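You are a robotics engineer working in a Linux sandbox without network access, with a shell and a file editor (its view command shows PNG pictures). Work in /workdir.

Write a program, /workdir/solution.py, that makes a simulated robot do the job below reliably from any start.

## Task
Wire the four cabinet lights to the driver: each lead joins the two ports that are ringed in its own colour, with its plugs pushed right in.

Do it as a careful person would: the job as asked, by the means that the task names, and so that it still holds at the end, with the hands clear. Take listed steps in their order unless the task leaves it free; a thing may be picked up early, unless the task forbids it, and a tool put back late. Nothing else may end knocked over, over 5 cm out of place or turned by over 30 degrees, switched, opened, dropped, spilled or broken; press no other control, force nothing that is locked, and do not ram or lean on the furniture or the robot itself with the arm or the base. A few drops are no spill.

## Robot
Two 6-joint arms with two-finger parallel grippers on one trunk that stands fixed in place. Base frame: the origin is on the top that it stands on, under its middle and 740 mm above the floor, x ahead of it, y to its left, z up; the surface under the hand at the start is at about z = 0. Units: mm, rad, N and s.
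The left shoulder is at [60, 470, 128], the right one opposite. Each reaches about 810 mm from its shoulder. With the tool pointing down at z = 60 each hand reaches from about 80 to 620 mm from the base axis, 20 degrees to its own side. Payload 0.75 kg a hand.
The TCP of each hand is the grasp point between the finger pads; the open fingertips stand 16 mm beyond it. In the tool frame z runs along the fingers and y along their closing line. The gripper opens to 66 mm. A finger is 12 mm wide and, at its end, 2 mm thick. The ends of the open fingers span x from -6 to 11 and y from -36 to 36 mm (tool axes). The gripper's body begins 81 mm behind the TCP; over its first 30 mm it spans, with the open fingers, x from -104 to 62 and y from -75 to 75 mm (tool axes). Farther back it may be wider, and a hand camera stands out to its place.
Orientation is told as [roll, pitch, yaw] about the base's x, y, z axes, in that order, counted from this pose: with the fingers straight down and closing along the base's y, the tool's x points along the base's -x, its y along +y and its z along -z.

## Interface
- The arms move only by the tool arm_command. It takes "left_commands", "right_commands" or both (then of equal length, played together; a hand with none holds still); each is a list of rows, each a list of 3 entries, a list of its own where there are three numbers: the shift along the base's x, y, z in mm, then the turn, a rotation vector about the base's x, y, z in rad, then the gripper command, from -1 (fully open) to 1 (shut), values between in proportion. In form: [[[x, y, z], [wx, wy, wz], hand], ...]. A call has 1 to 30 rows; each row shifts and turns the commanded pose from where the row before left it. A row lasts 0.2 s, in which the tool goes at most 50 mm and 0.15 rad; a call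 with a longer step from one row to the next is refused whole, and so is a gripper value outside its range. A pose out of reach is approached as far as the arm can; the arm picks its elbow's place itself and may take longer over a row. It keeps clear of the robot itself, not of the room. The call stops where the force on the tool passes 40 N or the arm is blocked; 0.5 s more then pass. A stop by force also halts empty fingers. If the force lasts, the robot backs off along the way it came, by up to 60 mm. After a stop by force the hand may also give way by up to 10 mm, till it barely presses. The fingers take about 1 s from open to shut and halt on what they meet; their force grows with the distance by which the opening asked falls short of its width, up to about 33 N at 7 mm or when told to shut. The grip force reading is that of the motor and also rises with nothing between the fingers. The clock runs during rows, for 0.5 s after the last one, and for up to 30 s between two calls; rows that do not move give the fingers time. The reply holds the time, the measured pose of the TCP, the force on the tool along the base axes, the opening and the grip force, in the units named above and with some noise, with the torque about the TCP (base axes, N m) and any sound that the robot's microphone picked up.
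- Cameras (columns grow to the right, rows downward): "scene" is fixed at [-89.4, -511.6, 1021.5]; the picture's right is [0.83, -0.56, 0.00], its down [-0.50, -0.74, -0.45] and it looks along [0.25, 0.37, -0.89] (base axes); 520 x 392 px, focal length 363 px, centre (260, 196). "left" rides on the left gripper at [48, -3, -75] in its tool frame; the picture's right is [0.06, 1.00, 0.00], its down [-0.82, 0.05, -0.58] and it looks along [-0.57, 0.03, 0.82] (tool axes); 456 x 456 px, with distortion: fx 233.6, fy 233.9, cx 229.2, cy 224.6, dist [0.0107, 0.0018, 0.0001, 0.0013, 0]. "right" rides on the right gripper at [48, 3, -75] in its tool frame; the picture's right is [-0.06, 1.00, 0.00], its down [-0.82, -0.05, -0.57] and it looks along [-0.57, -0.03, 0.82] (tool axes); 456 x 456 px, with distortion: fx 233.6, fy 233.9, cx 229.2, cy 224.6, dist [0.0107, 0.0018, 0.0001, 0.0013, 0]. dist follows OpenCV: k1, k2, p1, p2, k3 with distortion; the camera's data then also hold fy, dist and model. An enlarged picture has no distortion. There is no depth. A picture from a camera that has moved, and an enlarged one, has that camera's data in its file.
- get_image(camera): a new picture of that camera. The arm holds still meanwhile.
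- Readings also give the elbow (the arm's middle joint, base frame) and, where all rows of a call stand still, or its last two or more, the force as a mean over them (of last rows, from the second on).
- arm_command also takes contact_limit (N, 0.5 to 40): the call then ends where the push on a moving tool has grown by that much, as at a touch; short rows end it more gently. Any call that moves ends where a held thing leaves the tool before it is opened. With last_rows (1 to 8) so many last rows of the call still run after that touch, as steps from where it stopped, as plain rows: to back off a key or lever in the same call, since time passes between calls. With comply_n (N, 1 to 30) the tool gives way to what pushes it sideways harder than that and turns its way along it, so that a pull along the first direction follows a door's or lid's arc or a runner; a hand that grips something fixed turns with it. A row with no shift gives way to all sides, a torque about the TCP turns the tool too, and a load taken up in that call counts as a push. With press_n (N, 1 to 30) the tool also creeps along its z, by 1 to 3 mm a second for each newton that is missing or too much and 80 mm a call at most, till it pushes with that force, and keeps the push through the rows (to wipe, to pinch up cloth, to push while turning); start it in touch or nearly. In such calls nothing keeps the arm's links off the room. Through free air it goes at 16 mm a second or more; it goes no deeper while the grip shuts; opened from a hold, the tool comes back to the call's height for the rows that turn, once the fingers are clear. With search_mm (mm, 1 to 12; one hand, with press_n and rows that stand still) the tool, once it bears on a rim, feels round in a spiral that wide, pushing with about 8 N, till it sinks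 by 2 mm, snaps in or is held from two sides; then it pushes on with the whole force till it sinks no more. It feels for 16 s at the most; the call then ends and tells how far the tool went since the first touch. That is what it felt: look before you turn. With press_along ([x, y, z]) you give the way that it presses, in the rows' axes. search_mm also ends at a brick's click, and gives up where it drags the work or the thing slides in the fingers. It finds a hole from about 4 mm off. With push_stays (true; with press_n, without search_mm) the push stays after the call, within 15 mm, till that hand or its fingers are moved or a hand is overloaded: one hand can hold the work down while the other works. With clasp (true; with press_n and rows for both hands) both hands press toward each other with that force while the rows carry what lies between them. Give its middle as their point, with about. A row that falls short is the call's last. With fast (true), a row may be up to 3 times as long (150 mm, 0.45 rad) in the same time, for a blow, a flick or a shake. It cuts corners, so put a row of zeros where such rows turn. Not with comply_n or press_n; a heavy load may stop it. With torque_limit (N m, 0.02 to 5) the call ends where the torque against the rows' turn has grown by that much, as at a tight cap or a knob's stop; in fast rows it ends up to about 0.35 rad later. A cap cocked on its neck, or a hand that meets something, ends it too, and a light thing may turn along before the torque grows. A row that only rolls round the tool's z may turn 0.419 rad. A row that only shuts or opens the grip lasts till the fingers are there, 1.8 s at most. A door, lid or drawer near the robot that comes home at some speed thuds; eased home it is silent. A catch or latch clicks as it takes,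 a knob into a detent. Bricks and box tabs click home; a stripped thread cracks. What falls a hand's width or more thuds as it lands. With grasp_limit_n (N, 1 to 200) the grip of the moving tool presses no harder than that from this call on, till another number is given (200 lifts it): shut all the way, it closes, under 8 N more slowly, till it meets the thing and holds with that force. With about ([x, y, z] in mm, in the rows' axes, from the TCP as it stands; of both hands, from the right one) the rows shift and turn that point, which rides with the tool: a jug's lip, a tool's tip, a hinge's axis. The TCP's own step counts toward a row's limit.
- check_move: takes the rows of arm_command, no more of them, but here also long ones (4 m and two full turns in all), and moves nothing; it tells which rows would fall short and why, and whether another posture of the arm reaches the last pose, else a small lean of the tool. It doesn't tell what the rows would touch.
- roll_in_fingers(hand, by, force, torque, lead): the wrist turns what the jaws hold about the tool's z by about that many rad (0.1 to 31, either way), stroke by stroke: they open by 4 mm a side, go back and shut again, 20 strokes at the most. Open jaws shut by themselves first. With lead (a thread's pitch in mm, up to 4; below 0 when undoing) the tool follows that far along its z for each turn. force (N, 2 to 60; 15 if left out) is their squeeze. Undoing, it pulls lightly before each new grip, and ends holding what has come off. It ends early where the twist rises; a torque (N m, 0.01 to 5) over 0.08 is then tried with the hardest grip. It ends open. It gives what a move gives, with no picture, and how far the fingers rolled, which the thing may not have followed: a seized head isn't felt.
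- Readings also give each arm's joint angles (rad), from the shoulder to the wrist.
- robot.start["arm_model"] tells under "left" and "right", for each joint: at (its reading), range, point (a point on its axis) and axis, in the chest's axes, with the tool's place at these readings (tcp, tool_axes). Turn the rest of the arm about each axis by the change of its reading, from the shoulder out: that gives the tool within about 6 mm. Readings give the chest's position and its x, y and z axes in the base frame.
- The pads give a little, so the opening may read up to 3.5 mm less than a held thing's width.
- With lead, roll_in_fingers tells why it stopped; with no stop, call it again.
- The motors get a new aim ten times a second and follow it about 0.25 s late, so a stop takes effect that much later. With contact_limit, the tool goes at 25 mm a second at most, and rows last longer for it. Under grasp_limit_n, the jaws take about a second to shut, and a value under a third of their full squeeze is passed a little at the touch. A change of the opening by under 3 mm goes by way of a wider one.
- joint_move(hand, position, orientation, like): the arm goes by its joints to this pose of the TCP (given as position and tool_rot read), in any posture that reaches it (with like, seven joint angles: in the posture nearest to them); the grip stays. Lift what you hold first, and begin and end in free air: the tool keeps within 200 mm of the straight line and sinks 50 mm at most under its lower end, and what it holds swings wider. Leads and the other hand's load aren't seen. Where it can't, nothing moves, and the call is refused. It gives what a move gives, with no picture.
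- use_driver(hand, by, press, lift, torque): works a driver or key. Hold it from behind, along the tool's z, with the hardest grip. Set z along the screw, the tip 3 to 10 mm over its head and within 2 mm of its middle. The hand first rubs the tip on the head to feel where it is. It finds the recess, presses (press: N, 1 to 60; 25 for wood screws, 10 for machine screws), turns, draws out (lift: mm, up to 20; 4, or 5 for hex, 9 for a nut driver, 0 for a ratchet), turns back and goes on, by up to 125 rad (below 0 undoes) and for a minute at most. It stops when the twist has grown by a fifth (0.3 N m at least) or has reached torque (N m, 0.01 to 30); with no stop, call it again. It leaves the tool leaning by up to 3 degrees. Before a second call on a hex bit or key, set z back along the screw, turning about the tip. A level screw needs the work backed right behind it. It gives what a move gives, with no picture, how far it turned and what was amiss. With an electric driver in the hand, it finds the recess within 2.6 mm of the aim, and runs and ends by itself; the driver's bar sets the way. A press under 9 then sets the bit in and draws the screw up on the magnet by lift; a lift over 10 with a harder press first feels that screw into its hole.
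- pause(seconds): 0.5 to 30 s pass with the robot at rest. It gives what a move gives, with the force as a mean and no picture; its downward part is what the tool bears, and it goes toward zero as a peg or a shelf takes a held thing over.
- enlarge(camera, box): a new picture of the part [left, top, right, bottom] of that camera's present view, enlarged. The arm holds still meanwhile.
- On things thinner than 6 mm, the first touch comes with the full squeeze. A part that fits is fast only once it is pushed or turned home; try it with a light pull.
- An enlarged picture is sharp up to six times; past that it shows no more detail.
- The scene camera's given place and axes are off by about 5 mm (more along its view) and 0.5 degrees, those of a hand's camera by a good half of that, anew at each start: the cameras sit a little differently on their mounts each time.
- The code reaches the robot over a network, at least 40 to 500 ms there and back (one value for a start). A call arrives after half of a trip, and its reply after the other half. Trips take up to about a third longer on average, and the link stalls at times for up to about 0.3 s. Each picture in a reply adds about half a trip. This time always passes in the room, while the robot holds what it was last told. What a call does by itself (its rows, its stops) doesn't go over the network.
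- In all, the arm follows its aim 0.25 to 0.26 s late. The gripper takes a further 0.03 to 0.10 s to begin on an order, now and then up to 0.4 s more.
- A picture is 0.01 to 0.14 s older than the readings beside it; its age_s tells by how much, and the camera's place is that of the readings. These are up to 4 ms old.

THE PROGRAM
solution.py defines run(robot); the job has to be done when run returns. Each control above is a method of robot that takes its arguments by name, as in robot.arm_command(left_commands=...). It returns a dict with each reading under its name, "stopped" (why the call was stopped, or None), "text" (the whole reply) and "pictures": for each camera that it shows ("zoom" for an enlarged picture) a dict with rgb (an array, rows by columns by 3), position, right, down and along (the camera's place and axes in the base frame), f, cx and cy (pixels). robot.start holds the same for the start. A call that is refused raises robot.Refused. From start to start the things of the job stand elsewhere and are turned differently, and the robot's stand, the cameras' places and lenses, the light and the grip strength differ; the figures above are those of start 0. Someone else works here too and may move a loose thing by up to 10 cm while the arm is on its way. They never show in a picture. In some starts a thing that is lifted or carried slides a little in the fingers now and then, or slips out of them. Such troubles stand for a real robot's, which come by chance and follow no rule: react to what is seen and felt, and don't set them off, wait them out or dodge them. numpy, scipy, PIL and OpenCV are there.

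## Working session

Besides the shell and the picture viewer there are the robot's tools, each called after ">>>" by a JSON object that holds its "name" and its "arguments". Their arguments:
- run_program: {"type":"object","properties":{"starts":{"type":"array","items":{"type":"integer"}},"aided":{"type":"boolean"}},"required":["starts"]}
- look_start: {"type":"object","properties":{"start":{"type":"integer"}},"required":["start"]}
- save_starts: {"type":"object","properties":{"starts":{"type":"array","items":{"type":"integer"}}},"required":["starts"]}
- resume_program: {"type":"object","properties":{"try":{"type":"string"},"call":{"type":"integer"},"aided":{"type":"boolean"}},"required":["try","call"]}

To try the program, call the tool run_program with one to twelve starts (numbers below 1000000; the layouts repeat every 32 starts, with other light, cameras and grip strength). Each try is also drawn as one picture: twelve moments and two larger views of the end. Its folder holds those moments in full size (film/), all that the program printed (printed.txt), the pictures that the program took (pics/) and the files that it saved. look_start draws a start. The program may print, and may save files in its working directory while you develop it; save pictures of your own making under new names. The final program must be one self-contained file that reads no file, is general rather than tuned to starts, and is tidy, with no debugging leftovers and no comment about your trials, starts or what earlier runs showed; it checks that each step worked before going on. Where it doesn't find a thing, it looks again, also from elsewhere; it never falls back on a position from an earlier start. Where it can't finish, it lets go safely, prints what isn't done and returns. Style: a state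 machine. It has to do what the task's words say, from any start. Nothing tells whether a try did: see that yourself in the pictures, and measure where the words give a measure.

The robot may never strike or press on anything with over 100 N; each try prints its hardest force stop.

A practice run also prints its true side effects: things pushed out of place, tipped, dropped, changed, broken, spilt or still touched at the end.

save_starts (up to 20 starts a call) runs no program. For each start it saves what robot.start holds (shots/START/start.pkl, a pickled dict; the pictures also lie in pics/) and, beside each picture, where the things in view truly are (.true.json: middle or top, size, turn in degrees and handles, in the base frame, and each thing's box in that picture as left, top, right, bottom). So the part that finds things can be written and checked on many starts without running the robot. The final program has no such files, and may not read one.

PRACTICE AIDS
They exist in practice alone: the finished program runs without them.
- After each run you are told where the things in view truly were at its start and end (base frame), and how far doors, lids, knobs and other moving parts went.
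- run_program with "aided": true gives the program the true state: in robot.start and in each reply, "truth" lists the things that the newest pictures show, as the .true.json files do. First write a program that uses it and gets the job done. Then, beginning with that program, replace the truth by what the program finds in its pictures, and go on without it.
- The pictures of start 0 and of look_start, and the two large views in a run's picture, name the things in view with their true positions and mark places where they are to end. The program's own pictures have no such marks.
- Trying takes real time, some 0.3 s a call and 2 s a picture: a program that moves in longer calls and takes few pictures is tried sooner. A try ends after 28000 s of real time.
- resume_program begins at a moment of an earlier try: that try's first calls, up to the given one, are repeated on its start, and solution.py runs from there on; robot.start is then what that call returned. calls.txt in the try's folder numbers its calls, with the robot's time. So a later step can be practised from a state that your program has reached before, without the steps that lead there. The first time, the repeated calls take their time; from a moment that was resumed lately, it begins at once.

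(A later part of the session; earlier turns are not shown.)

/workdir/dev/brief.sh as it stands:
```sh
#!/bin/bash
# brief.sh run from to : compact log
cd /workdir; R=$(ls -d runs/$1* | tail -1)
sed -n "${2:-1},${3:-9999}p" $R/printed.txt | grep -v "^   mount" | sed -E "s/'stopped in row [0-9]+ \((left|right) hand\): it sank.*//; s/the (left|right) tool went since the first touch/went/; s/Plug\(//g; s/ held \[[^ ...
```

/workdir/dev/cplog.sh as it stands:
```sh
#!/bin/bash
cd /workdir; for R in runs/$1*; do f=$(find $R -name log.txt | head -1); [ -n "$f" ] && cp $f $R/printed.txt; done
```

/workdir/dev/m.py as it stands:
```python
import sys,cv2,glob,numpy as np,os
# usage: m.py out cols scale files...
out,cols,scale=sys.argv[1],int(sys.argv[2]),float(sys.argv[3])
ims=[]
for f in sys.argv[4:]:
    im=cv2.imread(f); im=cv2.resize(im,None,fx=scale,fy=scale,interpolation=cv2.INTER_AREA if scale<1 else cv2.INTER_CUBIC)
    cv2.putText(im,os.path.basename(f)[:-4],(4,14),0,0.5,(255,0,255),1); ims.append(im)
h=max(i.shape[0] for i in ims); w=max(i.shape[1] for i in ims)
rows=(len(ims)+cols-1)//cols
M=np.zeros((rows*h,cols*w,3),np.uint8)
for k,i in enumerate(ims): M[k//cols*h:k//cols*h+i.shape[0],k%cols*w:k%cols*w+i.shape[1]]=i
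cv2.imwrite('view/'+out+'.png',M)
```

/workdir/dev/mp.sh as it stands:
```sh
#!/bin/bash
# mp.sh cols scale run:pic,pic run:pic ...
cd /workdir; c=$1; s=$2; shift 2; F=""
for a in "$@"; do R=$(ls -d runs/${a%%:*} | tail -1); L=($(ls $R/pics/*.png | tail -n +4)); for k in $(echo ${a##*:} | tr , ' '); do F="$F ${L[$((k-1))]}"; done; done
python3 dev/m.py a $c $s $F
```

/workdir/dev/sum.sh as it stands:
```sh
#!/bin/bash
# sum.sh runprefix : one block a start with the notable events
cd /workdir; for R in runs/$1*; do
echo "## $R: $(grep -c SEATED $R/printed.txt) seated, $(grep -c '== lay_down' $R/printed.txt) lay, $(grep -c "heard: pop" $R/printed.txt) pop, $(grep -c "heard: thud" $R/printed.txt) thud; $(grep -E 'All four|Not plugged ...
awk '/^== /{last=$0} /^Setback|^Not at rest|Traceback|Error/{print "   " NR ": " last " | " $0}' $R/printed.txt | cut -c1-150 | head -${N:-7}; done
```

>>> {"name": "run_program", "arguments": {"starts": [97,98,99,101,104,105,106,108,109,110,111,115]}}

```text
start 97: the program ran to its end; ended at 806 s after 624 calls; force stops 0; side effects: none; picture: runs/032_start97/film.png
truly, at the start (base frame, mm): red light lead middle [480.0, 423.0, 3.0]; red barrel plug middle [448.0, 325.0, 7.0], turned -130.0 degrees; red barrel plug middle [490.0, 321.0, 7.0], turned -175.0 degrees; yellow light lead middle [268.0, 543.0, 3.0]; yellow barrel plug middle [241.0, 443.0, 7.0], turned -14.0 degrees; yellow barrel plug middle [283.0, 440.0, 7.0], turned -170.0 degrees; green light lead middle [383.0, -464.0, 3.0]; green barrel plug middle [325.0, -380.0, 7.0], turned -147.0 degrees; green barrel plug middle [363.0, -363.0, 7.0], turned -4.0 degrees; blue light lead middle [291.0, -441.0, 3.0]; blue barrel plug middle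 [262.0, -342.0, 7.0], turned 15.0 degrees; cabinet light panel middle [256.0, 0.0, 21.0], turned -81.0 degrees
truly, at the end (base frame, mm): red light lead middle [234.0, 72.0, 75.0]; red barrel plug middle [252.0, 152.0, 47.0], turned -172.0 degrees; red barrel plug middle [199.0, 16.0, 54.0], turned -110.0 degrees; yellow light lead middle [277.0, 61.0, 65.0]; yellow barrel plug middle [191.0, 65.0, 54.0], turned -49.0 degrees; yellow barrel plug middle [267.0, 52.0, 46.0], turned -118.0 degrees; green light lead middle [282.0, -74.0, 57.0]; green barrel plug middle [282.0, -47.0, 47.0], turned -65.0 degrees; green barrel plug middle [214.0, -83.0, 54.0], turned -23.0 degrees; blue light lead middle [260.0, -79.0, 63.0]; blue barrel plug middle [298.0, -146.0, 46.0], turned 5.0 degrees; blue barrel plug middle [206.0, -33.0, 55.0], turned -84.0 degrees
All four lights are wired.

start 98: the program ran to its end; ended at 994 s after 828 calls; force stops 0; side effects: none; picture: runs/032_start98/film.png
truly, at the start (base frame, mm): red light lead middle [443.0, 388.0, 3.0]; red barrel plug middle [490.0, 296.0, 7.0], turned -84.0 degrees; red barrel plug middle [523.0, 323.0, 7.0], turned -129.0 degrees; yellow light lead middle [337.0, 556.0, 3.0]; yellow barrel plug middle [287.0, 466.0, 7.0], turned -27.0 degrees; yellow barrel plug middle [328.0, 453.0, 7.0], turned 176.0 degrees; green light lead middle [468.0, -541.0, 3.0]; green barrel plug middle [447.0, -441.0, 7.0], turned -170.0 degrees; green barrel plug middle [489.0, -441.0, 7.0], turned -27.0 degrees; blue light lead middle [370.0, -556.0, 3.0]; blue barrel plug middle [334.0, -460.0, 7.0], turned -33.0 degrees; blue barrel plug middle [375.0, -453.0, 7.0], turned -6.0 degrees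; cabinet light panel middle [340.0, -5.0, 21.0], turned -78.0 degrees
truly, at the end (base frame, mm): red light lead middle [348.0, 48.0, 91.0]; red barrel plug middle [325.0, 144.0, 47.0], turned -142.0 degrees; red barrel plug middle [278.0, 6.0, 54.0], turned -87.0 degrees; yellow light lead middle [353.0, 58.0, 64.0]; yellow barrel plug middle [268.0, 56.0, 54.0], turned -36.0 degrees; yellow barrel plug middle [345.0, 45.0, 46.0], turned -121.0 degrees; green light lead middle [373.0, -48.0, 67.0]; green barrel plug middle [298.0, -92.0, 55.0], turned -108.0 degrees; green barrel plug middle [364.0, -53.0, 46.0], turned -37.0 degrees; blue light lead middle [358.0, -82.0, 63.0]; blue barrel plug middle [384.0, -151.0, 46.0], turned 8.0 degrees; blue barrel plug middle [288.0, -43.0, 55.0], turned -90.0 degrees; folded green work t-shirt middle [241.0, 768.0, 29.0], turned -89.0 degrees; folded green work t-shirt middle [248.0, 771.0, 9.0], turned -91.0 degrees; cabinet light panel middle [336.0, -8.0, 21.0], turned -79.0 degrees
All four lights are wired.

start 99: the program ran to its end; ended at 1222 s after 966 calls; force stops 0; side effects: none; picture: runs/032_start99/film.png
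truly, at the start (base frame, mm): red light lead middle [432.0, 545.0, 3.0]; red barrel plug middle [383.0, 455.0, 7.0], turned -140.0 degrees; red barrel plug middle [423.0, 442.0, 7.0], turned 175.0 degrees; yellow light lead middle [283.0, 536.0, 3.0]; yellow barrel plug middle [232.0, 446.0, 7.0], turned -28.0 degrees; yellow barrel plug middle [272.0, 433.0, 7.0], turned 175.0 degrees; green light lead middle [276.0, -445.0, 4.0]; green barrel plug middle [323.0, -354.0, 7.0], turned 153.0 degrees; green barrel plug middle [356.0, -379.0, 6.0], turned 139.0 degrees; blue light lead middle [283.0, -451.0, 4.0]; blue barrel plug middle [235.0, -354.0, 7.0], turned 14.0 degrees; cabinet light panel middle [280.0, 15.0, 21.0], turned -94.0 degrees
truly, at the end (base frame, mm): red light lead middle [246.0, 116.0, 75.0]; red barrel plug middle [226.0, 42.0, 55.0], turned -93.0 degrees; red barrel plug middle [309.0, 161.0, 46.0], turned -113.0 degrees; yellow light lead middle [261.0, 77.0, 75.0]; yellow barrel plug middle [301.0, 61.0, 46.0], turned -124.0 degrees; yellow barrel plug middle [228.0, 92.0, 56.0], turned 89.0 degrees; green light lead middle [302.0, -80.0, 80.0]; green barrel plug middle [293.0, -38.0, 46.0], turned -74.0 degrees; green barrel plug middle [218.0, -58.0, 55.0], turned 35.0 degrees; blue light lead middle [300.0, -45.0, 77.0]; blue barrel plug middle [285.0, -138.0, 47.0], turned -100.0 degrees; blue barrel plug middle [222.0, -8.0, 55.0], turned -96.0 degrees; cabinet light panel middle [278.0, 13.0, 21.0], turned -95.0 degrees
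All four lights are wired.

start 101: the program ran to its end; ended at 1214 s after 1082 calls; force stops 0; side effects: none; picture: runs/032_start101/film.png
truly, at the start (base frame, mm): red light lead middle [306.0, 544.0, 4.0]; red barrel plug middle [336.0, 445.0, 7.0], turned 18.0 degrees; red barrel plug middle [373.0, 466.0, 6.0], turned 26.0 degrees; yellow light lead middle [308.0, 553.0, 5.0]; yellow barrel plug middle [247.0, 468.0, 6.0], turned 152.0 degrees; yellow barrel plug middle [279.0, 457.0, 7.0], turned 140.0 degrees; green light lead middle [356.0, -485.0, 3.0]; green barrel plug middle [328.0, -386.0, 7.0], turned -166.0 degrees; green barrel plug middle [370.0, -383.0, 7.0], turned -23.0 degrees; blue light lead middle [276.0, -512.0, 3.0]; blue barrel plug middle [289.0, -410.0, 7.0], turned -20.0 degrees; cabinet light panel middle [262.0, 16.0, 21.0], turned -94.0 degrees
truly, at the end (base frame, mm): red light lead middle [281.0, 52.0, 75.0]; red barrel plug middle [289.0, 145.0, 47.0], turned -179.0 degrees; red barrel plug middle [202.0, 28.0, 54.0], turned -107.0 degrees; yellow light lead middle [217.0, 11.0, 97.0]; yellow barrel plug middle [207.0, 78.0, 55.0], turned 167.0 degrees; yellow barrel plug middle [277.0, 45.0, 47.0], turned -158.0 degrees; green light lead middle [272.0, -80.0, 60.0]; green barrel plug middle [192.0, -71.0, 54.0], turned -120.0 degrees; green barrel plug middle [267.0, -54.0, 46.0], turned -58.0 degrees; blue light lead middle [235.0, -75.0, 74.0]; blue barrel plug middle [256.0, -154.0, 46.0], turned -19.0 degrees; blue barrel plug middle [197.0, -21.0, 54.0], turned -75.0 degrees
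All four lights are wired.

start 104: the program ran to its end; ended at 804 s after 704 calls; force stops 0; side effects: none; picture: runs/032_start104/film.png
truly, at the start (base frame, mm): red light lead middle [406.0, 583.0, 3.0]; red barrel plug middle [367.0, 488.0, 7.0], turned -134.0 degrees; red barrel plug middle [408.0, 480.0, 7.0], turned -179.0 degrees; yellow light lead middle [298.0, 575.0, 3.0]; yellow barrel plug middle [221.0, 506.0, 7.0], turned -47.0 degrees; yellow barrel plug middle [255.0, 481.0, 7.0], turned 156.0 degrees; green light lead middle [386.0, -451.0, 3.0]; green barrel plug middle [336.0, -361.0, 7.0], turned -152.0 degrees; green barrel plug middle [376.0, -348.0, 7.0], turned -9.0 degrees; blue light lead middle [286.0, -501.0, 3.0]; blue barrel plug middle [226.0, -417.0, 7.0], turned -20.0 degrees; blue barrel plug middle [264.0, -401.0, 7.0], turned 11.0 degrees; cabinet light panel middle [276.0, 31.0, 21.0], turned -92.0 degrees
truly, at the end (base frame, mm): red light lead middle [301.0, 82.0, 71.0]; red barrel plug middle [297.0, 182.0, 47.0], turned -124.0 degrees; red barrel plug middle [222.0, 58.0, 55.0], turned -92.0 degrees; yellow light lead middle [271.0, 57.0, 117.0]; yellow barrel plug middle [222.0, 108.0, 55.0], turned -78.0 degrees; yellow barrel plug middle [294.0, 82.0, 46.0], turned -113.0 degrees; green light lead middle [306.0, -18.0, 95.0]; green barrel plug middle [219.0, -42.0, 54.0], turned -119.0 degrees; green barrel plug middle [292.0, -19.0, 47.0], turned -67.0 degrees; blue light lead middle [288.0, -20.0, 66.0]; blue barrel plug middle [291.0, -118.0, 46.0], turned -14.0 degrees; blue barrel plug middle [220.0, 8.0, 55.0], turned -74.0 degrees; cabinet light panel middle [275.0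, 32.0, 21.0], turned -91.0 degrees
All four lights are wired.

start 105: the program ran to its end; ended at 1090 s after 732 calls; force stops 0; side effects: none; picture: runs/032_start105/film.png
truly, at the start (base frame, mm): red light lead middle [424.0, 558.0, 3.0]; red barrel plug middle [377.0, 466.0, 7.0], turned -139.0 degrees; red barrel plug middle [418.0, 455.0, 7.0], turned 177.0 degrees; yellow light lead middle [266.0, 566.0, 3.0]; yellow barrel plug middle [223.0, 472.0, 7.0], turned -23.0 degrees; yellow barrel plug middle [264.0, 463.0, 7.0], turned 180.0 degrees; green light lead middle [412.0, -502.0, 3.0]; green barrel plug middle [357.0, -415.0, 7.0], turned -149.0 degrees; green barrel plug middle [396.0, -400.0, 7.0], turned -6.0 degrees; blue light lead middle [240.0, -471.0, 3.0]; blue barrel plug middle [231.0, -368.0, 7.0], turned -51.0 degrees; blue barrel plug middle [273.0, -373.0, 7.0], turned -19.0 degrees; cabinet light panel middle [266.0, 76.0, 21.0], turned -105.0 degrees
truly, at the end (base frame, mm): red light lead middle [301.0, 124.0, 77.0]; red barrel plug middle [323.0, 215.0, 46.0], turned -157.0 degrees; red barrel plug middle [219.0, 114.0, 54.0], turned -83.0 degrees; yellow light lead middle [314.0, 142.0, 73.0]; yellow barrel plug middle [233.0, 162.0, 54.0], turned -20.0 degrees; yellow barrel plug middle [296.0, 119.0, 46.0], turned -133.0 degrees; green light lead middle [268.0, 5.0, 61.0]; green barrel plug middle [270.0, 22.0, 46.0], turned -69.0 degrees; green barrel plug middle [193.0, 17.0, 55.0], turned -160.0 degrees; blue light lead middle [268.0, 25.0, 98.0]; blue barrel plug middle [243.0, -75.0, 47.0], turned -54.0 degrees; blue barrel plug middle [206.0, 66.0, 54.0], turned -78.0 degrees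; cabinet light panel middle [265.0, 76.0, 21.0], turned -105.0 degrees
All four lights are wired.

start 106: the program ran to its end; ended at 804 s after 678 calls; force stops 0; side effects: none; picture: runs/032_start106/film.png
truly, at the start (base frame, mm): red light lead middle [340.0, 493.0, 3.0]; red barrel plug middle [310.0, 394.0, 7.0], turned -128.0 degrees; red barrel plug middle [352.0, 391.0, 7.0], turned -173.0 degrees; yellow light lead middle [288.0, 558.0, 3.0]; yellow barrel plug middle [236.0, 469.0, 7.0], turned -29.0 degrees; yellow barrel plug middle [276.0, 455.0, 7.0], turned 174.0 degrees; green light lead middle [341.0, -531.0, 3.0]; green barrel plug middle [308.0, -434.0, 7.0], turned -163.0 degrees; green barrel plug middle [350.0, -429.0, 7.0], turned -19.0 degrees; blue light lead middle [260.0, -559.0, 3.0]; cabinet light panel middle [276.0, -56.0, 21.0], turned -77.0 degrees
truly, at the end (base frame, mm): red light lead middle [270.0, -2.0, 71.0]; red barrel plug middle [216.0, -42.0, 55.0], turned -103.0 degrees; yellow light lead middle [277.0, 15.0, 62.0]; yellow barrel plug middle [281.0, -2.0, 47.0], turned -124.0 degrees; yellow barrel plug middle [204.0, 6.0, 55.0], turned 157.0 degrees; green light lead middle [323.0, -105.0, 79.0]; green barrel plug middle [239.0, -140.0, 54.0], turned -103.0 degrees; green barrel plug middle [304.0, -99.0, 46.0], turned -54.0 degrees; blue light lead middle [304.0, -102.0, 74.0]; blue barrel plug middle [327.0, -196.0, 47.0], turned -8.0 degrees; blue barrel plug middle [228.0, -91.0, 54.0], turned -85.0 degrees; cabinet light panel middle [274.0, -54.0, 21.0], turned -77.0 degrees; folded green work t-shirt middle [191.0, 768.0, 29.0], turned -89.0 degrees
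All four lights are wired.

start 108: the program ran to its end; ended at 917 s after 705 calls; force stops 0; side effects: none; picture: runs/032_start108/film.png
truly, at the start (base frame, mm): red light lead middle [316.0, 590.0, 3.0]; red barrel plug middle [336.0, 489.0, 7.0], turned -101.0 degrees; red barrel plug middle [375.0, 505.0, 7.0], turned -145.0 degrees; yellow light lead middle [232.0, 539.0, 3.0]; yellow barrel plug middle [223.0, 436.0, 7.0], turned -4.0 degrees; yellow barrel plug middle [265.0, 441.0, 7.0], turned -161.0 degrees; green light lead middle [325.0, -448.0, 4.0]; green barrel plug middle [337.0, -348.0, 6.0], turned -17.0 degrees; green barrel plug middle [377.0, -356.0, 6.0], turned -20.0 degrees; blue light lead middle [253.0, -468.0, 4.0]; blue barrel plug middle [234.0, -361.0, 6.0], turned 176.0 degrees; blue barrel plug middle [276.0, -374.0, 6.0], turned -175.0 degrees; cabinet light panel middle [258.0, -9.0, 21.0], turned -90.0 degrees
truly, at the end (base frame, mm): red light lead middle [247.0, 75.0, 63.0]; red barrel plug middle [199.0, 15.0, 54.0], turned -118.0 degrees; red barrel plug middle [273.0, 140.0, 46.0], turned -87.0 degrees; yellow light lead middle [282.0, 59.0, 61.0]; yellow barrel plug middle [199.0, 65.0, 54.0], turned -30.0 degrees; yellow barrel plug middle [272.0, 40.0, 47.0], turned -111.0 degrees; green light lead middle [235.0, -29.0, 82.0]; green barrel plug middle [199.0, -85.0, 54.0], turned 75.0 degrees; green barrel plug middle [272.0, -60.0, 46.0], turned 129.0 degrees; blue light lead middle [267.0, -62.0, 63.0]; blue barrel plug middle [272.0, -160.0, 47.0], turned -26.0 degrees; blue barrel plug middle [199.0, -35.0, 54.0], turned -69.0 degrees
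All four lights are wired.

start 109: the program ran to its end; ended at 851 s after 676 calls; force stops 0; side effects: none; picture: runs/032_start109/film.png
truly, at the start (base frame, mm): red light lead middle [362.0, 568.0, 3.0]; red barrel plug middle [312.0, 478.0, 7.0], turned -141.0 degrees; red barrel plug middle [352.0, 466.0, 7.0], turned 174.0 degrees; yellow light lead middle [258.0, 570.0, 3.0]; yellow barrel plug middle [276.0, 468.0, 7.0], turned -169.0 degrees; green light lead middle [400.0, -503.0, 3.0]; green barrel plug middle [352.0, -413.0, 7.0], turned -154.0 degrees; green barrel plug middle [392.0, -401.0, 7.0], turned -11.0 degrees; blue light lead middle [238.0, -501.0, 3.0]; blue barrel plug middle [228.0, -399.0, 7.0], turned -46.0 degrees; blue barrel plug middle [270.0, -404.0, 7.0], turned -19.0 degrees; cabinet light panel middle [261.0, 96.0, 21.0], turned -77.0 degrees
truly, at the end (base frame, mm): red light lead middle [267.0, 150.0, 90.0]; red barrel plug middle [245.0, 248.0, 47.0], turned -156.0 degrees; red barrel plug middle [203.0, 108.0, 55.0], turned -111.0 degrees; yellow light lead middle [268.0, 123.0, 101.0]; yellow barrel plug middle [191.0, 157.0, 55.0], turned -96.0 degrees; yellow barrel plug middle [268.0, 149.0, 46.0], turned -118.0 degrees; green light lead middle [303.0, 56.0, 69.0]; green barrel plug middle [226.0, 11.0, 54.0], turned -89.0 degrees; green barrel plug middle [291.0, 52.0, 46.0], turned -62.0 degrees; blue light lead middle [294.0, 17.0, 57.0]; blue barrel plug middle [314.0, -45.0, 46.0], turned -23.0 degrees; blue barrel plug middle [214.0, 59.0, 54.0], turned -137.0 degrees; cabinet light panel middle [261.0, 96.0, 21.0], turned -77.0 degrees
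All four lights are wired.

start 110: the program ran to its end; ended at 794 s after 638 calls; force stops 0; side effects: none; picture: runs/032_start110/film.png
truly, at the start (base frame, mm): red light lead middle [361.0, 562.0, 3.0]; red barrel plug middle [339.0, 462.0, 7.0], turned -124.0 degrees; red barrel plug middle [381.0, 461.0, 7.0], turned -169.0 degrees; yellow light lead middle [267.0, 550.0, 3.0]; yellow barrel plug middle [242.0, 450.0, 7.0], turned -13.0 degrees; yellow barrel plug middle [284.0, 448.0, 7.0], turned -169.0 degrees; green light lead middle [404.0, -436.0, 3.0]; green barrel plug middle [442.0, -341.0, 7.0], turned 156.0 degrees; green barrel plug middle [478.0, -364.0, 7.0], turned -61.0 degrees; blue light lead middle [262.0, -455.0, 3.0]; blue barrel plug middle [246.0, -353.0, 7.0], turned -47.0 degrees; blue barrel plug middle [288.0, -355.0, 7.0], turned -16.0 degrees; cabinet light panel middle [259.0, -12.0, 21.0], turned -73.0 degrees
truly, at the end (base frame, mm): red light lead middle [214.0, 67.0, 63.0]; red barrel plug middle [199.0, -3.0, 55.0], turned -90.0 degrees; yellow light lead middle [240.0, 0.0, 112.0]; yellow barrel plug middle [262.0, 42.0, 47.0], turned -107.0 degrees; green light lead middle [303.0, -64.0, 71.0]; green barrel plug middle [290.0, -54.0, 46.0], turned -27.0 degrees; green barrel plug middle [227.0, -99.0, 55.0], turned -146.0 degrees; blue light lead middle [280.0, -87.0, 63.0]; blue barrel plug middle [319.0, -150.0, 46.0], turned 0.0 degrees; blue barrel plug middle [213.0, -51.0, 54.0], turned -76.0 degrees
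All four lights are wired.

start 111: the program ran to its end; ended at 814 s after 744 calls; force stops 0; side effects: none; picture: runs/032_start111/film.png
truly, at the start (base frame, mm): red light lead middle [413.0, 490.0, 3.0]; red barrel plug middle [392.0, 389.0, 7.0], turned -124.0 degrees; red barrel plug middle [434.0, 389.0, 7.0], turned -168.0 degrees; yellow light lead middle [325.0, 522.0, 3.0]; yellow barrel plug middle [299.0, 422.0, 7.0], turned -14.0 degrees; yellow barrel plug middle [341.0, 420.0, 7.0], turned -170.0 degrees; green light lead middle [515.0, -522.0, 3.0]; green barrel plug middle [437.0, -455.0, 7.0], turned -132.0 degrees; green barrel plug middle [470.0, -429.0, 7.0], turned 10.0 degrees; blue light lead middle [256.0, -507.0, 3.0]; blue barrel plug middle [273.0, -405.0, 7.0], turned -65.0 degrees; blue barrel plug middle [312.0, -421.0, 7.0], turned -34.0 degrees; cabinet light panel middle [300.0, -30.0, 21.0], turned -93.0 degrees
truly, at the end (base frame, mm): red light lead middle [310.0, 25.0, 70.0]; red barrel plug middle [321.0, 122.0, 46.0], turned 176.0 degrees; red barrel plug middle [240.0, 2.0, 54.0], turned -102.0 degrees; yellow light lead middle [327.0, 40.0, 69.0]; yellow barrel plug middle [243.0, 52.0, 55.0], turned -35.0 degrees; yellow barrel plug middle [315.0, 22.0, 47.0], turned -149.0 degrees; green light lead middle [307.0, -52.0, 98.0]; green barrel plug middle [234.0, -98.0, 54.0], turned -70.0 degrees; green barrel plug middle [308.0, -78.0, 47.0], turned -30.0 degrees; blue light lead middle [251.0, -111.0, 73.0]; blue barrel plug middle [237.0, -48.0, 54.0], turned -89.0 degrees; blue barrel plug middle [303.0, -177.0, 46.0], turned -45.0 degrees; folded green work t-shirt middle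 [242.0, 768.0, 29.0], turned -89.0 degrees; cabinet light panel middle [293.0, -27.0, 21.0], turned -93.0 degrees
All four lights are wired.

start 115: the program ran to its end; ended at 1539 s after 1184 calls; force stops 0; side effects: none; picture: runs/032_start115/film.png
truly, at the start (base frame, mm): red light lead middle [461.0, 572.0, 3.0]; red barrel plug middle [393.0, 495.0, 7.0], turned -153.0 degrees; red barrel plug middle [429.0, 474.0, 7.0], turned 162.0 degrees; yellow light lead middle [312.0, 539.0, 3.0]; yellow barrel plug middle [282.0, 441.0, 7.0], turned -16.0 degrees; yellow barrel plug middle [324.0, 437.0, 7.0], turned -172.0 degrees; green light lead middle [371.0, -503.0, 3.0]; green barrel plug middle [359.0, -400.0, 7.0], turned -7.0 degrees; blue light lead middle [277.0, -466.0, 3.0]; cabinet light panel middle [298.0, 35.0, 21.0], turned -77.0 degrees
truly, at the end (base frame, mm): red light lead middle [288.0, 105.0, 49.0]; red barrel plug middle [259.0, 246.0, 10.0], turned -159.0 degrees; red barrel plug middle [240.0, 47.0, 54.0], turned -97.0 degrees; yellow light lead middle [296.0, 152.0, 43.0]; yellow barrel plug middle [305.0, 88.0, 46.0], turned -127.0 degrees; yellow barrel plug middle [274.0, 308.0, 7.0], turned 169.0 degrees; green light lead middle [310.0, -294.0, 3.0]; green barrel plug middle [404.0, -313.0, 7.0], turned 65.0 degrees; green barrel plug middle [407.0, -330.0, 7.0], turned 77.0 degrees; blue light lead middle [434.0, -217.0, 6.0]; blue barrel plug middle [381.0, -356.0, 8.0], turned 24.0 degrees; blue barrel plug middle [553.0, -175.0, 7.0], turned 141.0 degrees; cabinet light panel middle [298.0, 35.0, 21.0], turned -77.0 degrees
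Not plugged in: yellow at the driver, blue at the driver, green at the driver, red at the light, green at the light, blue at the light
```

```bash
cd /workdir; dev/cplog.sh 032; N=12 dev/sum.sh 032; python3 dev/t42.py 032 22
```

```text
## runs/032_start101: 11 seated, 1 lay, 0 pop, 0 thud; All four lights are wired.
   273: == push t368 pic79 right green 6 | Setback: the green plug didn't snap in
   317: == push t422 pic88 right green 6 | Setback: the green plug didn't snap in
   372: == push t477 pic99 right green 6 | Setback: the green plug didn't snap in
   448: == push t590 pic120 right green 6 | Setback: the green plug didn't snap in
   579: == find t790 pic157 right blue 7 | Setback: the right hand finds no blue plug that it can take
   598: == find t828 pic167 left blue 7 | Setback: the left hand finds no blue plug that it can take
## runs/032_start104: 8 seated, 2 lay, 0 pop, 0 thud; All four lights are wired.
   411: == push t610 pic157 left red 4 | Setback: the red plug didn't snap in
   418: == grasp t652 pic158 left red 4 | Setback: the red plug isn't where it was
## runs/032_start105: 9 seated, 0 lay, 0 pop, 0 thud; All four lights are wired.
   56: == sweep_out t121 pic23 left red 1 | Setback: the fingers can't get down round the red plug
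## runs/032_start106: 9 seated, 1 lay, 0 pop, 0 thud; All four lights are wired.
## runs/032_start108: 8 seated, 1 lay, 0 pop, 0 thud; All four lights are wired.
## runs/032_start109: 8 seated, 1 lay, 0 pop, 0 thud; All four lights are wired.
   355: == insert t572 pic118 left yellow 0 | Setback: the yellow plug didn't find its hole
## runs/032_start110: 9 seated, 0 lay, 0 pop, 0 thud; All four lights are wired.
## runs/032_start111: 9 seated, 0 lay, 0 pop, 0 thud; All four lights are wired.
   96: == insert t137 pic34 left yellow 5 | Setback: the yellow plug didn't find its hole
## runs/032_start115: 2 seated, 38 lay, 0 pop, 0 thud; Not plugged in: yellow at the driver, blue at the driver, green at the driver, red at the light, green at the light, blue at the light
## runs/032_start97: 9 seated, 1 lay, 0 pop, 0 thud; All four lights are wired.
   83: == sweep_out t123 pic28 left yellow 5 | Setback: a move of the left arm ended early
   249: == grasp t434 pic89 right green 3 | Setback: the green plug isn't where it was
## runs/032_start98: 9 seated, 0 lay, 0 pop, 0 thud; All four lights are wired.
   217: == insert t372 pic73 right green 6 | Setback: the green plug didn't find its hole
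   386: == insert t646 pic134 right blue 7 | Setback: the blue plug didn't find its hole
## runs/032_start99: 10 seated, 1 lay, 0 pop, 0 thud; All four lights are wired.
99 101/6 al -0.9 ac -0.0 h -3.3 az -60 sl 44 q5 0.9 | al -0.1 -0.2 -0.6 -3.7 -3.6 -3.6 -3.6 -3.5 | ac 0.2 0.2 0.5 0.0 -0.0 -0.0 -0.0 -0.1 | z -0 -0 -1 -2 -2 -2 -2 -2
99 101/6 al -0.8 ac 0.1 h -3.1 az -30 sl 48 q5 1.4 | al -0.1 -0.2 -0.3 -0.4 -0.5 -0.6 -1.1 -1.4 | ac 0.1 0.2 0.2 0.1 0.3 0.4 0.4 0.4 | z 0 -1 -1 -1 -1 -1 -1 -1
99 101/6 al -1.6 ac 0.2 h -3.5 az -90 sl 45 q5 0.5 | al -0.2 -0.2 -0.7 -1.1 -1.4 -1.6 -1.6 -1.7 | ac 0.0 0.0 0.1 0.2 -0.1 -0.3 -0.2 -0.1 | z -0 -1 -2 -2 -2 -2 -3 -3
99 101/6 al -3.8 ac 0.1 h -2.7 az -20 sl 35 q5 1.6 | al 0.0 -0.1 -0.2 -0.2 -0.2 -0.3 -1.3 -1.5 | ac 0.2 0.3 0.0 0.2 0.3 0.5 0.4 0.4 | z -0 -1 -1 -1 -1 -1 -1 -1
99 104/4 al -3.4 ac 0.1 h -5.0 az 60 sl 27 q5 1.2 | al -0.2 -0.5 -0.6 -0.8 -0.6 -0.5 -0.5 -0.5 | ac -0.4 -0.4 -0.5 -0.4 -0.2 -0.1 -0.2 -0.5 | z -1 -1 -1 -2 -3 -3 -6 -8
41 105/6 al -2.5 ac 0.2 h -3.4 az -60 sl 38 q5 1.0 | al 0.6 1.0 3.5 3.5 3.5 3.6 3.6 3.5 | ac -0.6 -0.9 -0.7 -0.7 -0.5 -0.4 -0.2 -0.2 | z -1 -1 -1 -1 -1 -1 -2 -2
24 101/6 al -3.0 ac 0.2 h -3.3 az -50 sl 33 q5 1.2 | al 0.1 0.0 0.0 0.2 -0.2 -0.3 -0.4 -0.5 | ac -0.1 -0.1 -0.3 -0.1 -0.1 -0.1 -0.0 0.2 | z -1 -1 -2 -2 -2 -2 -3 -3
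22 98/5 al -0.1 ac -0.1 h -3.1 az 60 sl 35 q5 1.1 | al 0.3 0.1 0.2 0.2 0.4 0.3 0.3 0.2 | ac 0.1 0.4 0.5 0.5 0.3 0.3 0.4 0.6 | z -1 -1 -1 -1 -1 -1 -1 -1
21 111/2 al -0.4 ac 0.2 h -3.3 az -90 sl 38 q5 0.6 | al -0.1 -0.1 -0.1 -0.4 -0.5 -0.5 -0.4 -0.3 | ac 0.1 -0.2 -0.4 -0.1 -0.4 -0.4 -0.3 -0.3 | z -0 -0 -0 -1 -1 -1 -1 -1
21 111/6 al -1.6 ac -0.4 h -3.0 az -40 sl 38 q5 1.5 | al 0.3 0.3 0.3 0.2 0.3 0.3 0.1 0.1 | ac -0.0 -0.2 -0.3 -0.4 -0.4 -0.3 -0.3 -0.4 | z -1 -1 -1 -2 -2 -2 -2 -1
20 101/5 al 0.0 ac 0.4 h -3.9 az 20 sl 31 q5 1.8 | al -0.0 0.0 -0.1 -0.1 -0.1 0.0 0.0 0.1 | ac -0.1 0.0 0.3 0.3 0.4 0.3 0.4 0.4 | z 0 0 0 0 0 0 0 0
20 109/6 al -0.8 ac 0.1 h -2.9 az -50 sl 39 q5 1.1 | al -0.2 -0.3 -0.3 -0.7 -2.9 -3.4 -3.2 -3.2 | ac 0.3 0.8 0.4 0.4 1.0 0.8 0.4 0.2 | z -0 -1 -2 -2 -3 -3 -3 -3
19 106/6 al -4.1 ac 0.3 h -3.3 az -50 sl 40 q5 1.2 | al -0.1 0.2 0.2 0.1 0.1 -0.1 -0.3 -0.7 | ac 0.2 0.1 -0.2 0.0 -0.1 0.1 -0.0 -0.1 | z -0 -1 -1 -2 -2 -2 -3 -3
19 108/2 al -1.6 ac 0.2 h -2.7 az -80 sl 42 q5 0.6 | al -0.2 -0.2 -0.2 -0.2 -0.3 -0.3 -0.4 -0.4 | ac -0.2 -0.4 -0.3 -0.3 -0.4 -0.4 -0.4 -0.3 | z -0 -0 -0 -0 -0 -0 -0 -0
18 110/2 al -1.9 ac 0.0 h -3.0 az -80 sl 38 q5 0.7 | al 0.2 0.0 0.4 -0.0 -0.0 -0.1 -0.1 0.0 | ac -0.1 -0.4 -0.3 -0.2 -0.2 -0.3 -0.4 -0.4 | z -0 -0 -1 -2 -2 -2 -2 -2
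18 111/7 al -1.9 ac -0.1 h -2.7 az -70 sl 29 q5 1.3 | al 0.1 0.3 0.4 0.3 0.3 0.4 0.3 0.2 | ac -0.4 -0.5 -0.5 -0.2 -0.2 -0.4 -0.7 -0.7 | z -0 -0 -0 -0 -0 -0 -0 -0
16 99/5 al -0.1 ac 0.1 h -2.8 az 60 sl 33 q5 1.2 | al -0.0 -0.1 -0.1 -0.2 0.2 0.3 -0.2 -0.0 | ac 0.2 0.5 0.5 0.5 0.4 0.5 0.7 0.8 | z -1 -1 -0 -0 -1 -1 -1 -1
16 99/6 al -3.0 ac 0.1 h -4.4 az -60 sl 37 q5 1.0 | al -0.2 1.1 1.5 1.7 1.6 1.6 1.6 1.6 | ac -0.5 -2.6 -2.7 -2.1 -2.0 -2.1 -2.3 -2.3 | z 0 0 0 0 -1 -1 -2 -2
15 101/4 al -1.2 ac 0.2 h -3.1 az 50 sl 30 q5 1.4 | al 0.0 0.1 0.1 0.1 0.1 0.2 2.4 2.5 | ac 0.0 0.2 -0.0 0.1 0.2 0.1 0.7 0.9 | z -0 -0 -0 -0 -0 -0 -1 -1
15 98/3 al -1.3 ac -0.4 h -2.8 az -150 sl 29 q5 0.8 | al 0.1 -0.2 0.0 0.0 0.1 0.2 0.2 0.1 | ac 0.3 0.3 0.2 0.2 0.3 0.5 0.5 0.3 | z -1 -1 -1 -1 -1 -1 -1 -2
15 98/4 al -1.1 ac 0.1 h -3.2 az 70 sl 28 q5 1.2 | al -0.0 -0.2 -0.1 -0.0 -0.1 -0.0 -0.1 -0.1 | ac 0.1 0.2 0.3 0.3 0.2 0.1 0.2 0.3 | z -0 -0 -0 -1 -1 -1 -1 -1
15 99/1 al -0.4 ac 0.1 h -3.9 az 90 sl 36 q5 0.6 | al 0.3 0.5 0.6 0.5 0.6 0.7 0.6 0.7 | ac -0.4 -0.2 -0.2 -0.1 -0.1 -0.3 -0.1 0.0 | z 0 0 0 0 -0 -0 -1 -1
[ 0  0  0  0  2 13 11  9  0  6  5  6 43]
```

```bash
cd /workdir; grep -n "right" runs/032_start115/printed.txt | head -1; dev/brief.sh 032_start115 105 260 | grep -v "^ push"
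```

```text
100:== survey t178 pic35 right blue 2
 spot blue [[286 -344 6] brg 98 dip -2 q1.00 m0.05), [245 -351 7] brg 97 dip -4 q1.00 m0.07)]
== approach t189 pic38 right blue 2
 again [286 -349 7] brg 98 dip 0 q1.00 m0.04) tool [288 -366 92]
 hold False [0 -40] room 10
== grasp t200 pic39 right blue 2
 again [285 -350 7] brg 98 dip 0 q1.00 m0.04) tool [287 -370 37]
 hold False [0 -40] room 11
 again [285 -351 7] brg 98 dip -0 q0.88 m0.05) tool [288 -372 18]
 hold False [0 -40] room 10
 again [285 -351 7] brg 98 dip -0 q0.92 m0.04) tool [288 -373 16]
 hold False [0 -40] room 10
 again [285 -351 7] brg 98 dip -0 q0.96 m0.04) tool [288 -372 15]
 hold False [0 -40] room 10
 grip ang 22 ahead 5 q0.20 False
== lay_down t211 pic44 right blue 2
 laid [319 -339 12] brg 91 dip -0 q0.20 m0.50) right
 hold False [0 -40] room 15
== grasp t226 pic44 right blue 2
 again [322 -342 8] brg 89 dip 7 q0.96 m0.08) tool [319 -361 17 ]
 hold False [0 -40] room 12
 again [323 -343 7] brg 89 dip 7 q0.96 m0.11) tool [321 -364 19 ]
 hold False [0 -40] room 11
 again [324 -343 8] brg 89 dip 7 q0.96 m0.11) tool [322 -364 15]
 hold False [0 -40] room 12
 again [326 -344 8] brg 89 dip 6 q0.97 m0.11) tool [324 -365 15]
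 hold False [0 -40] room 12
 again [328 -344 8] brg 92 dip 0 q0.97 m0.09) tool [326 -365 16]
 hold False [0 -40] room 12
 again [329 -344 8] brg 91 dip 1 q0.95 m0.11) tool [328 -366 15]
 hold False [0 -40] room 11
 grip ang 23 ahead 6 q0.26 False
== lay_down t243 pic51 right blue 2
 laid [440 -339 12] brg 91 dip -0 q0.26 m0.50) right
 hold False [0 -40] room 15
== grasp t258 pic51 right blue 2
 again [447 -337 3] brg 76 dip 4 q0.60 m0.16) tool [440 -361 17]
 hold False [0 -40] room 7
 again [450 -340 8] brg 67 dip 2 q0.75 m0.18) tool [441 -359 15]
 hold False [0 -40] room 12
 again [452 -341 8] brg 65 dip -1 q0.70 m0.18) tool [441 -358 15]
 hold False [0 -40] room 11
 again [452 -341 8] brg 64 dip -0 q0.70 m0.20) tool [442 -358 15]
 hold False [0 -40] room 11
 again [453 -341 8] brg 64 dip -1 q0.64 m0.20) tool [443 -358 15]
 hold False [0 -40] room 11
 again [454 -342 8] brg 63 dip 0 q0.66 m0.20) tool [444 -359 15]
 hold False [0 -40] room 11
 grip ang 20 ahead 9 q0.12 False
== lay_down t279 pic59 right blue 2
 laid [561 -399 11] brg 60 dip -0 q0.12 m0.50) right
 hold False [0 -40] room 14
== grasp t298 pic59 right blue 2
 again [564 -403 10] brg 48 dip -0 q0.80 m0.09) tool [547 -420 16]
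 hold False [0 -40] room 13
 again [567 -406 9] brg 37 dip -1 q0.85 m0.09) tool [548 -418 15]
 hold False [0 -40] room 9
 again [566 -407 8] brg 37 dip -1 q0.66 m0.18) tool [550 -417 15]
 hold False [0 -40] room 9
 again [566 -409 8] brg 36 dip -2 q0.65 m0.18) tool [549 -419 15]
 hold False [0 -40] room 7
 again [567 -412 9] brg 34 dip -0 q0.65 m0.17) tool [549 -421 15]
 hold False [0 -40] room 5
 again [568 -414 9] brg 33 dip -0 q0.66 m0.17) tool [549 -424 15]
 hold False [0 -40] room 4
 grip ang 24 ahead 7 q0.26 False
== lay_down t316 pic66 right blue 2
 laid [560 -517 14] brg 61 dip -1 q0.26 m0.50) right
 hold False [0 -40] room 17
== grasp t333 pic66 right blue 2
 again [566 -523 10] brg 44 dip -1 q0.77 m0.15) tool [548 -539 18]
 hold False [0 -40] room 13
 again [568 -526 10] brg 34 dip -1 q0.79 m0.14) tool [549 -537 16]
 hold False [0 -40] room 13
 again [568 -529 8] brg 32 dip -1 q0.66 m0.18) tool [550 -538 17]
 hold False [0 -40] room 11
 again [569 -531 8] brg 30 dip -2 q0.64 m0.21) tool [550 -540 15]
 hold False [0 -40] room 10
 again [570 -532 8] brg 29 dip -2 q0.65 m0.20) tool [551 -540 15]
 hold False [0 -40] room 11
 again [571 -534 8] brg 28 dip -2 q0.65 m0.20) tool [552 -542 15]
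 hold False [0 -40] room 10
 grip ang 24 ahead 5 q0.21 False
== lay_down t350 pic73 right blue 2
 laid [438 -520 12] brg 62 dip -0 q0.21 m0.50) right
 hold False [0 -40] room 15
== grasp t366 pic73 right blue 2
 again [442 -522 7] brg 54 dip 0 q0.68 m0.16) tool [426 -537 18]
 hold False [0 -40] room 10
 again [442 -525 9] brg 52 dip 0 q0.77 m0.15) tool [428 -539 17]
 hold False [0 -40] room 12
 again [445 -527 8] brg 49 dip 1 q0.80 m0.15) tool [430 -541 16]
 hold False [0 -40] room 12
 again [447 -528 8] brg 47 dip 0 q0.75 m0.18) tool [430 -543 15]
 hold False [0 -40] room 12
 again [449 -531 9 ] brg 44 dip 0 q0.79 m0.15) tool [432 -544 16 ]
 hold False [0 -40] room 12
 again [451 -532 9 ] brg 41 dip 0 q0.79 m0.15) tool [433 -545 15]
 hold False [0 -40] room 12
 grip ang 23 ahead 5 q0.26 False
== lay_down t384 pic80 right blue 2
 laid [319 -520 12] brg 61 dip -0 q0.26 m0.50) right
 hold False [0 -40] room 16
== grasp t398 pic80 right blue 2
 again [327 -522 8] brg 45 dip 1 q0.76 m0.13) tool [308 -538 18]
 hold False [0 -40] room 11
 again [329 -524 7] brg 44 dip -0 q0.72 m0.12) tool [312 -537 19]
 hold False [0 -40] room 10
 again [331 -526 8] brg 41 dip 1 q0.67 m0.16) tool [313 -539 15]
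 hold False [0 -40] room 11
 again [332 -527 8] brg 40 dip 1 q0.78 m0.17) tool [315 -539 16 ]
 hold False [0 -40] room 11
 again [335 -529 8] brg 38 dip 0 q0.79 m0.15) tool [316 -541 14]
 hold False [0 -40] room 11
 again [337 -531 8] brg 36 dip 0 q0.80 m0.14) tool [318 -543 15]
 hold False [0 -40] room 11
 grip ang 22 ahead 6 q0.26 False
== lay_down t416 pic87 right blue 2
 laid [199 -520 9] brg 121 dip -0 q0.26 m0.50) right
 hold False [0 -40] room 13
== grasp t433 pic87 right blue 2
 again [200 -520 6] brg 129 dip 1 q0.95 m0.05) tool [208 -538 14]
 hold False [0 -40] room 9
 again [201 -517 5 ] brg 127 dip -0 q0.89 m0.10) tool [214 -536 17]
 hold False [0 -40] room 8
 again [204 -516 5] brg 124 dip 1 q0.92 m0.08) tool [215 -535 15]
 hold False [0 -40] room 8
 again [206 -515 4] brg 122 dip 2 q0.95 m0.08) tool [215 -533 13 ]
 hold False [0 -40] room 8
 again [206 -514 4] brg 122 dip 1 q0.91 m0.08) tool [215 -533 13 ]
 hold False [0 -40] room 8
 again [208 -514 5] brg 122 dip 1 q0.86 m0.09) tool [217 -533 13]
 hold False [0 -40] room 8
 grip ang 25 ahead 5 q0.24 False
== lay_down t451 pic94 right blue 2
 laid [200 -399 10] brg 151 dip -0 q0.24 m0.50) right
 hold False [0 -40] room 13
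== grasp t466 pic94 right blue 2
 again [202 -400 4] brg 162 dip 3 q0.74 m0.12) tool [219 -411 16]
 hold False [0 -40] room 8
 again [203 -398 6] brg 164 dip 2 q0.90 m0.14) tool [224 -406 15]
 hold False [0 -40] room 9
 again [203 -395 5] brg 165 dip 3 q0.90 m0.14) tool [223 -403 13]
 hold False [0 -40] room 9
 again [203 -395 5] brg 165 dip 4 q0.90 m0.15) tool [223 -403 13]
 hold False [0 -40] room 9
 again [201 -394 2] brg 165 dip 1 q0.72 m0.14) tool [223 -402 13]
 hold False [0 -40] room 5
 again [204 -389 6 ] brg 162 dip 3 q0.93 m0.11) tool [223 -397 13]
 hold False [0 -40] room 9
 grip ang 25 ahead 3 q0.32 False
== lay_down t483 pic101 right blue 2
 laid [200 -279 11 ] brg 151 dip 0 q0.32 m0.50) right
 hold False [0 -40] room 14
== grasp t498 pic101 right blue 2
 again [204 -277 6] brg 152 dip 2 q0.94 m0.10) tool [219 -291 16]
 hold False [0 -40] room 10
```

```bash
cd /workdir; dev/mp.sh 4 1 032_start115:43,44,51,59,66,87,10,28; grep "mount" runs/032_start115/printed.txt | head; grep "grip " runs/032_start115/printed.txt | head -12 | cut -c1-100
```

```text
   mount [array([2.6, 1.5, 2.3])] 1
   mount [array([2.8, 1.6, 2.1])] 2
   mount [] 0
   grip held [12.3 -0.  19.7] ang 38.8 ahead 5.9 q1.00 True
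   grip held [12.3 -0.1 19.8] ang 38.4 ahead 6.0 q0.98 True
   grip held [11.5  0.1 18.5] ang 38.2 ahead 4.5 q1.00 True
   grip held [12.1 -0.1 17.3] ang 37.0 ahead 4.3 q0.91 True
   grip held [14.5  0.6 15.7] ang 22.6 ahead 5.8 q0.20 False
   grip held [15.4  0.9 16.5] ang 23.8 ahead 6.9 q0.26 False
   grip held [17.3  0.  19.2] ang 20.1 ahead 9.7 q0.12 False
   grip held [16.1  0.9 16.2] ang 24.2 ahead 7.4 q0.26 False
   grip held [14.2  0.8 14.8] ang 24.2 ahead 5.1 q0.21 False
   grip held [14.4  0.7 16.4] ang 23.2 ahead 5.9 q0.26 False
   grip held [15.2  0.5 17. ] ang 22.8 ahead 6.9 q0.26 False
   grip held [14.1  1.  16. ] ang 25.6 ahead 5.4 q0.24 False
```

View /workdir/view/a.png

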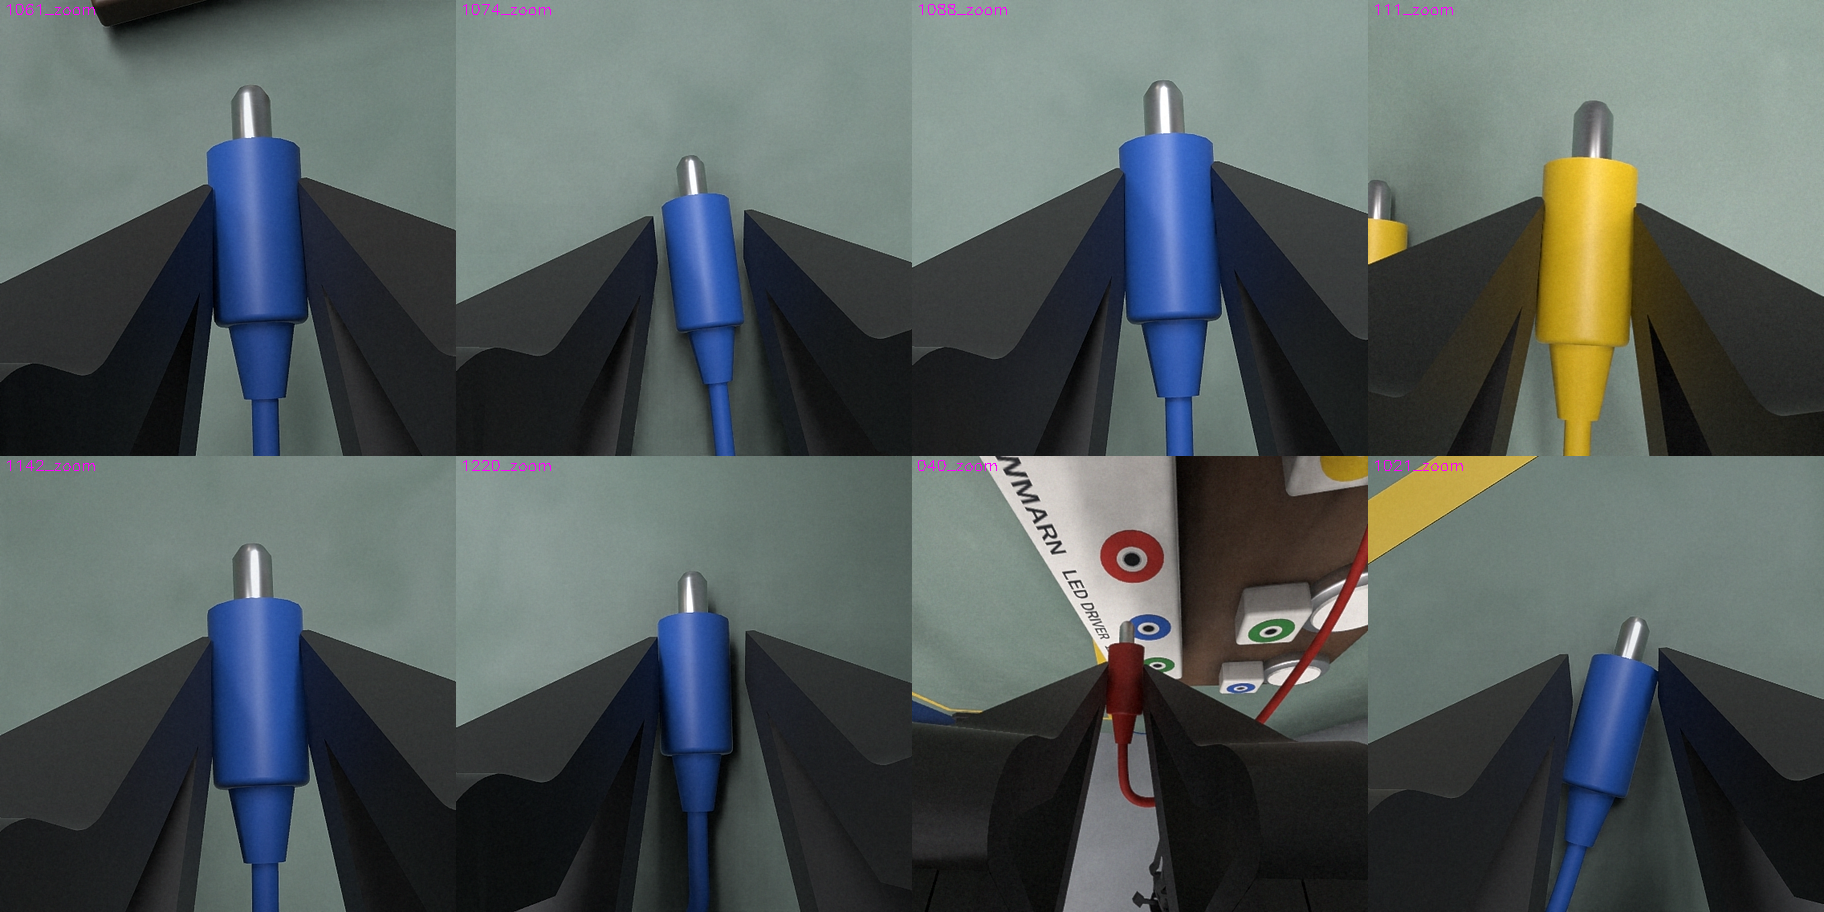

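```bash
cd /workdir; sed -i 's#ls $R/pics/\*.png#ls -v $R/pics/*.png#' dev/mp.sh; dev/mp.sh 4 1 032_start115:35,36,1,2 032_start101:77,79,86,88; grep -c "mount \[\] 0" runs/0{26,28,32}*/printed.txt | grep -v ":0"; dev/brief.sh 032_start101 232 320 | awk '!/^ push/ || NR%3==0'
```

```text
runs/026_start14/printed.txt:1
runs/026_start15/printed.txt:1
runs/026_start17/printed.txt:1
runs/028_start26/printed.txt:2
runs/028_start30/printed.txt:1
runs/032_start105/printed.txt:1
runs/032_start108/printed.txt:1
runs/032_start110/printed.txt:1
runs/032_start115/printed.txt:1
 port [279 -28 39] q0.61 off along -0 across -0 h 4 az -60 ang 44 ahead 5 q0.73
== insert t359 pic75 right green 6
 port [279 -28 39] q0.56 off along 0 across 1 h -0 az -60 ang 43 ahead 5 q0.68
 port [279 -28 39] q0.52 off along -1 across 0 h -2 az -60 ang 43 ahead 5 q0.68
 port [279 -28 39] q0.50 off along -1 across -0 h -2 az -60 ang 44 ahead 5 q0.60
 port [279 -28 39] q0.46 off along -0 across -0 h -3 az -60 ang 44 ahead 5 q0.62
== push t368 pic79 right green 6
 from [282 -34 67 ]
 push [283 -35 64] F 7 q5 0.95
 push [283 -35 63] F 9 q5 0.96
 push [281 -32 62 ] F 8 q5 0.95
 push [281 -32 62 ] F 9 q5 0.95
 push [281 -33 61] F 10 q5 0.95
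 push [282 -34 60] F 15 q5 0.95
 push [282 -33 59] F 20 q5 0.95
 relax [282 -34 60] F 1.4
 from [282 -34 67 ]
 push [282 -33 60] F 10 q5 0.95
 push [282 -33 60] F 17 q5 0.95
 push [282 -33 59] F 21 q5 0.95
 relax [282 -34 60 ] F 1.6
Setback: the green plug didn't snap in
== recover t397 pic79 right green 6
 grip ang 48 ahead 4 q0.65 True
== carry t399 pic80 right green 6
 grip ang 48 ahead 4 q0.75 True
== align t404 pic81 right green 6
 port [272 -27 39] q0.69 off along 4 across 1 h 27 az -30 ang 48 ahead 4 q0.75
 port [273 -28 39] q0.63 off along -3 across 0 h 21 az -30 ang 48 ahead 4 q0.74
 port [273 -29 38] q0.59 off along -2 across 2 h 5 az -30 ang 48 ahead 4 q0.71
 port [273 -29 38] q0.56 off along -2 across -0 h 3 az -30 ang 48 ahead 4 q0.71
 port [273 -29 38] q0.56 off along -1 across 0 h 4 az -30 ang 48 ahead 4 q0.71
== insert t417 pic86 right green 6
 port [273 -29 38] q0.59 off along 0 across 0 h -1 az -30 ang 48 ahead 4 q0.68
 port [273 -29 38] q0.54 off along -0 across 0 h -3 az -30 ang 48 ahead 4 q0.64
== push t422 pic88 right green 6
 from [277 -32 66 ]
 push [279 -33 63] F 3 q5 1.37
 push [279 -33 63] F 6 q5 1.37
 push [279 -33 62] F 7 q5 1.36
 push [278 -32 61] F 12 q5 1.36
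 push [277 -32 59] F 16 q5 1.36
 push [277 -32 59 ] F 19 q5 1.36
 relax [277 -33 59] F 5.3
 from [277 -32 66 ]
 push [277 -32 59] F 15 q5 1.36
 push [277 -32 59 ] F 25 q5 1.36
 relax [277 -32 59] F 7.1
Setback: the green plug didn't snap in
== recover t447 pic88 right green 6
 grip ang 45 ahead 4 q0.67 True
== carry t449 pic89 right green 6
```

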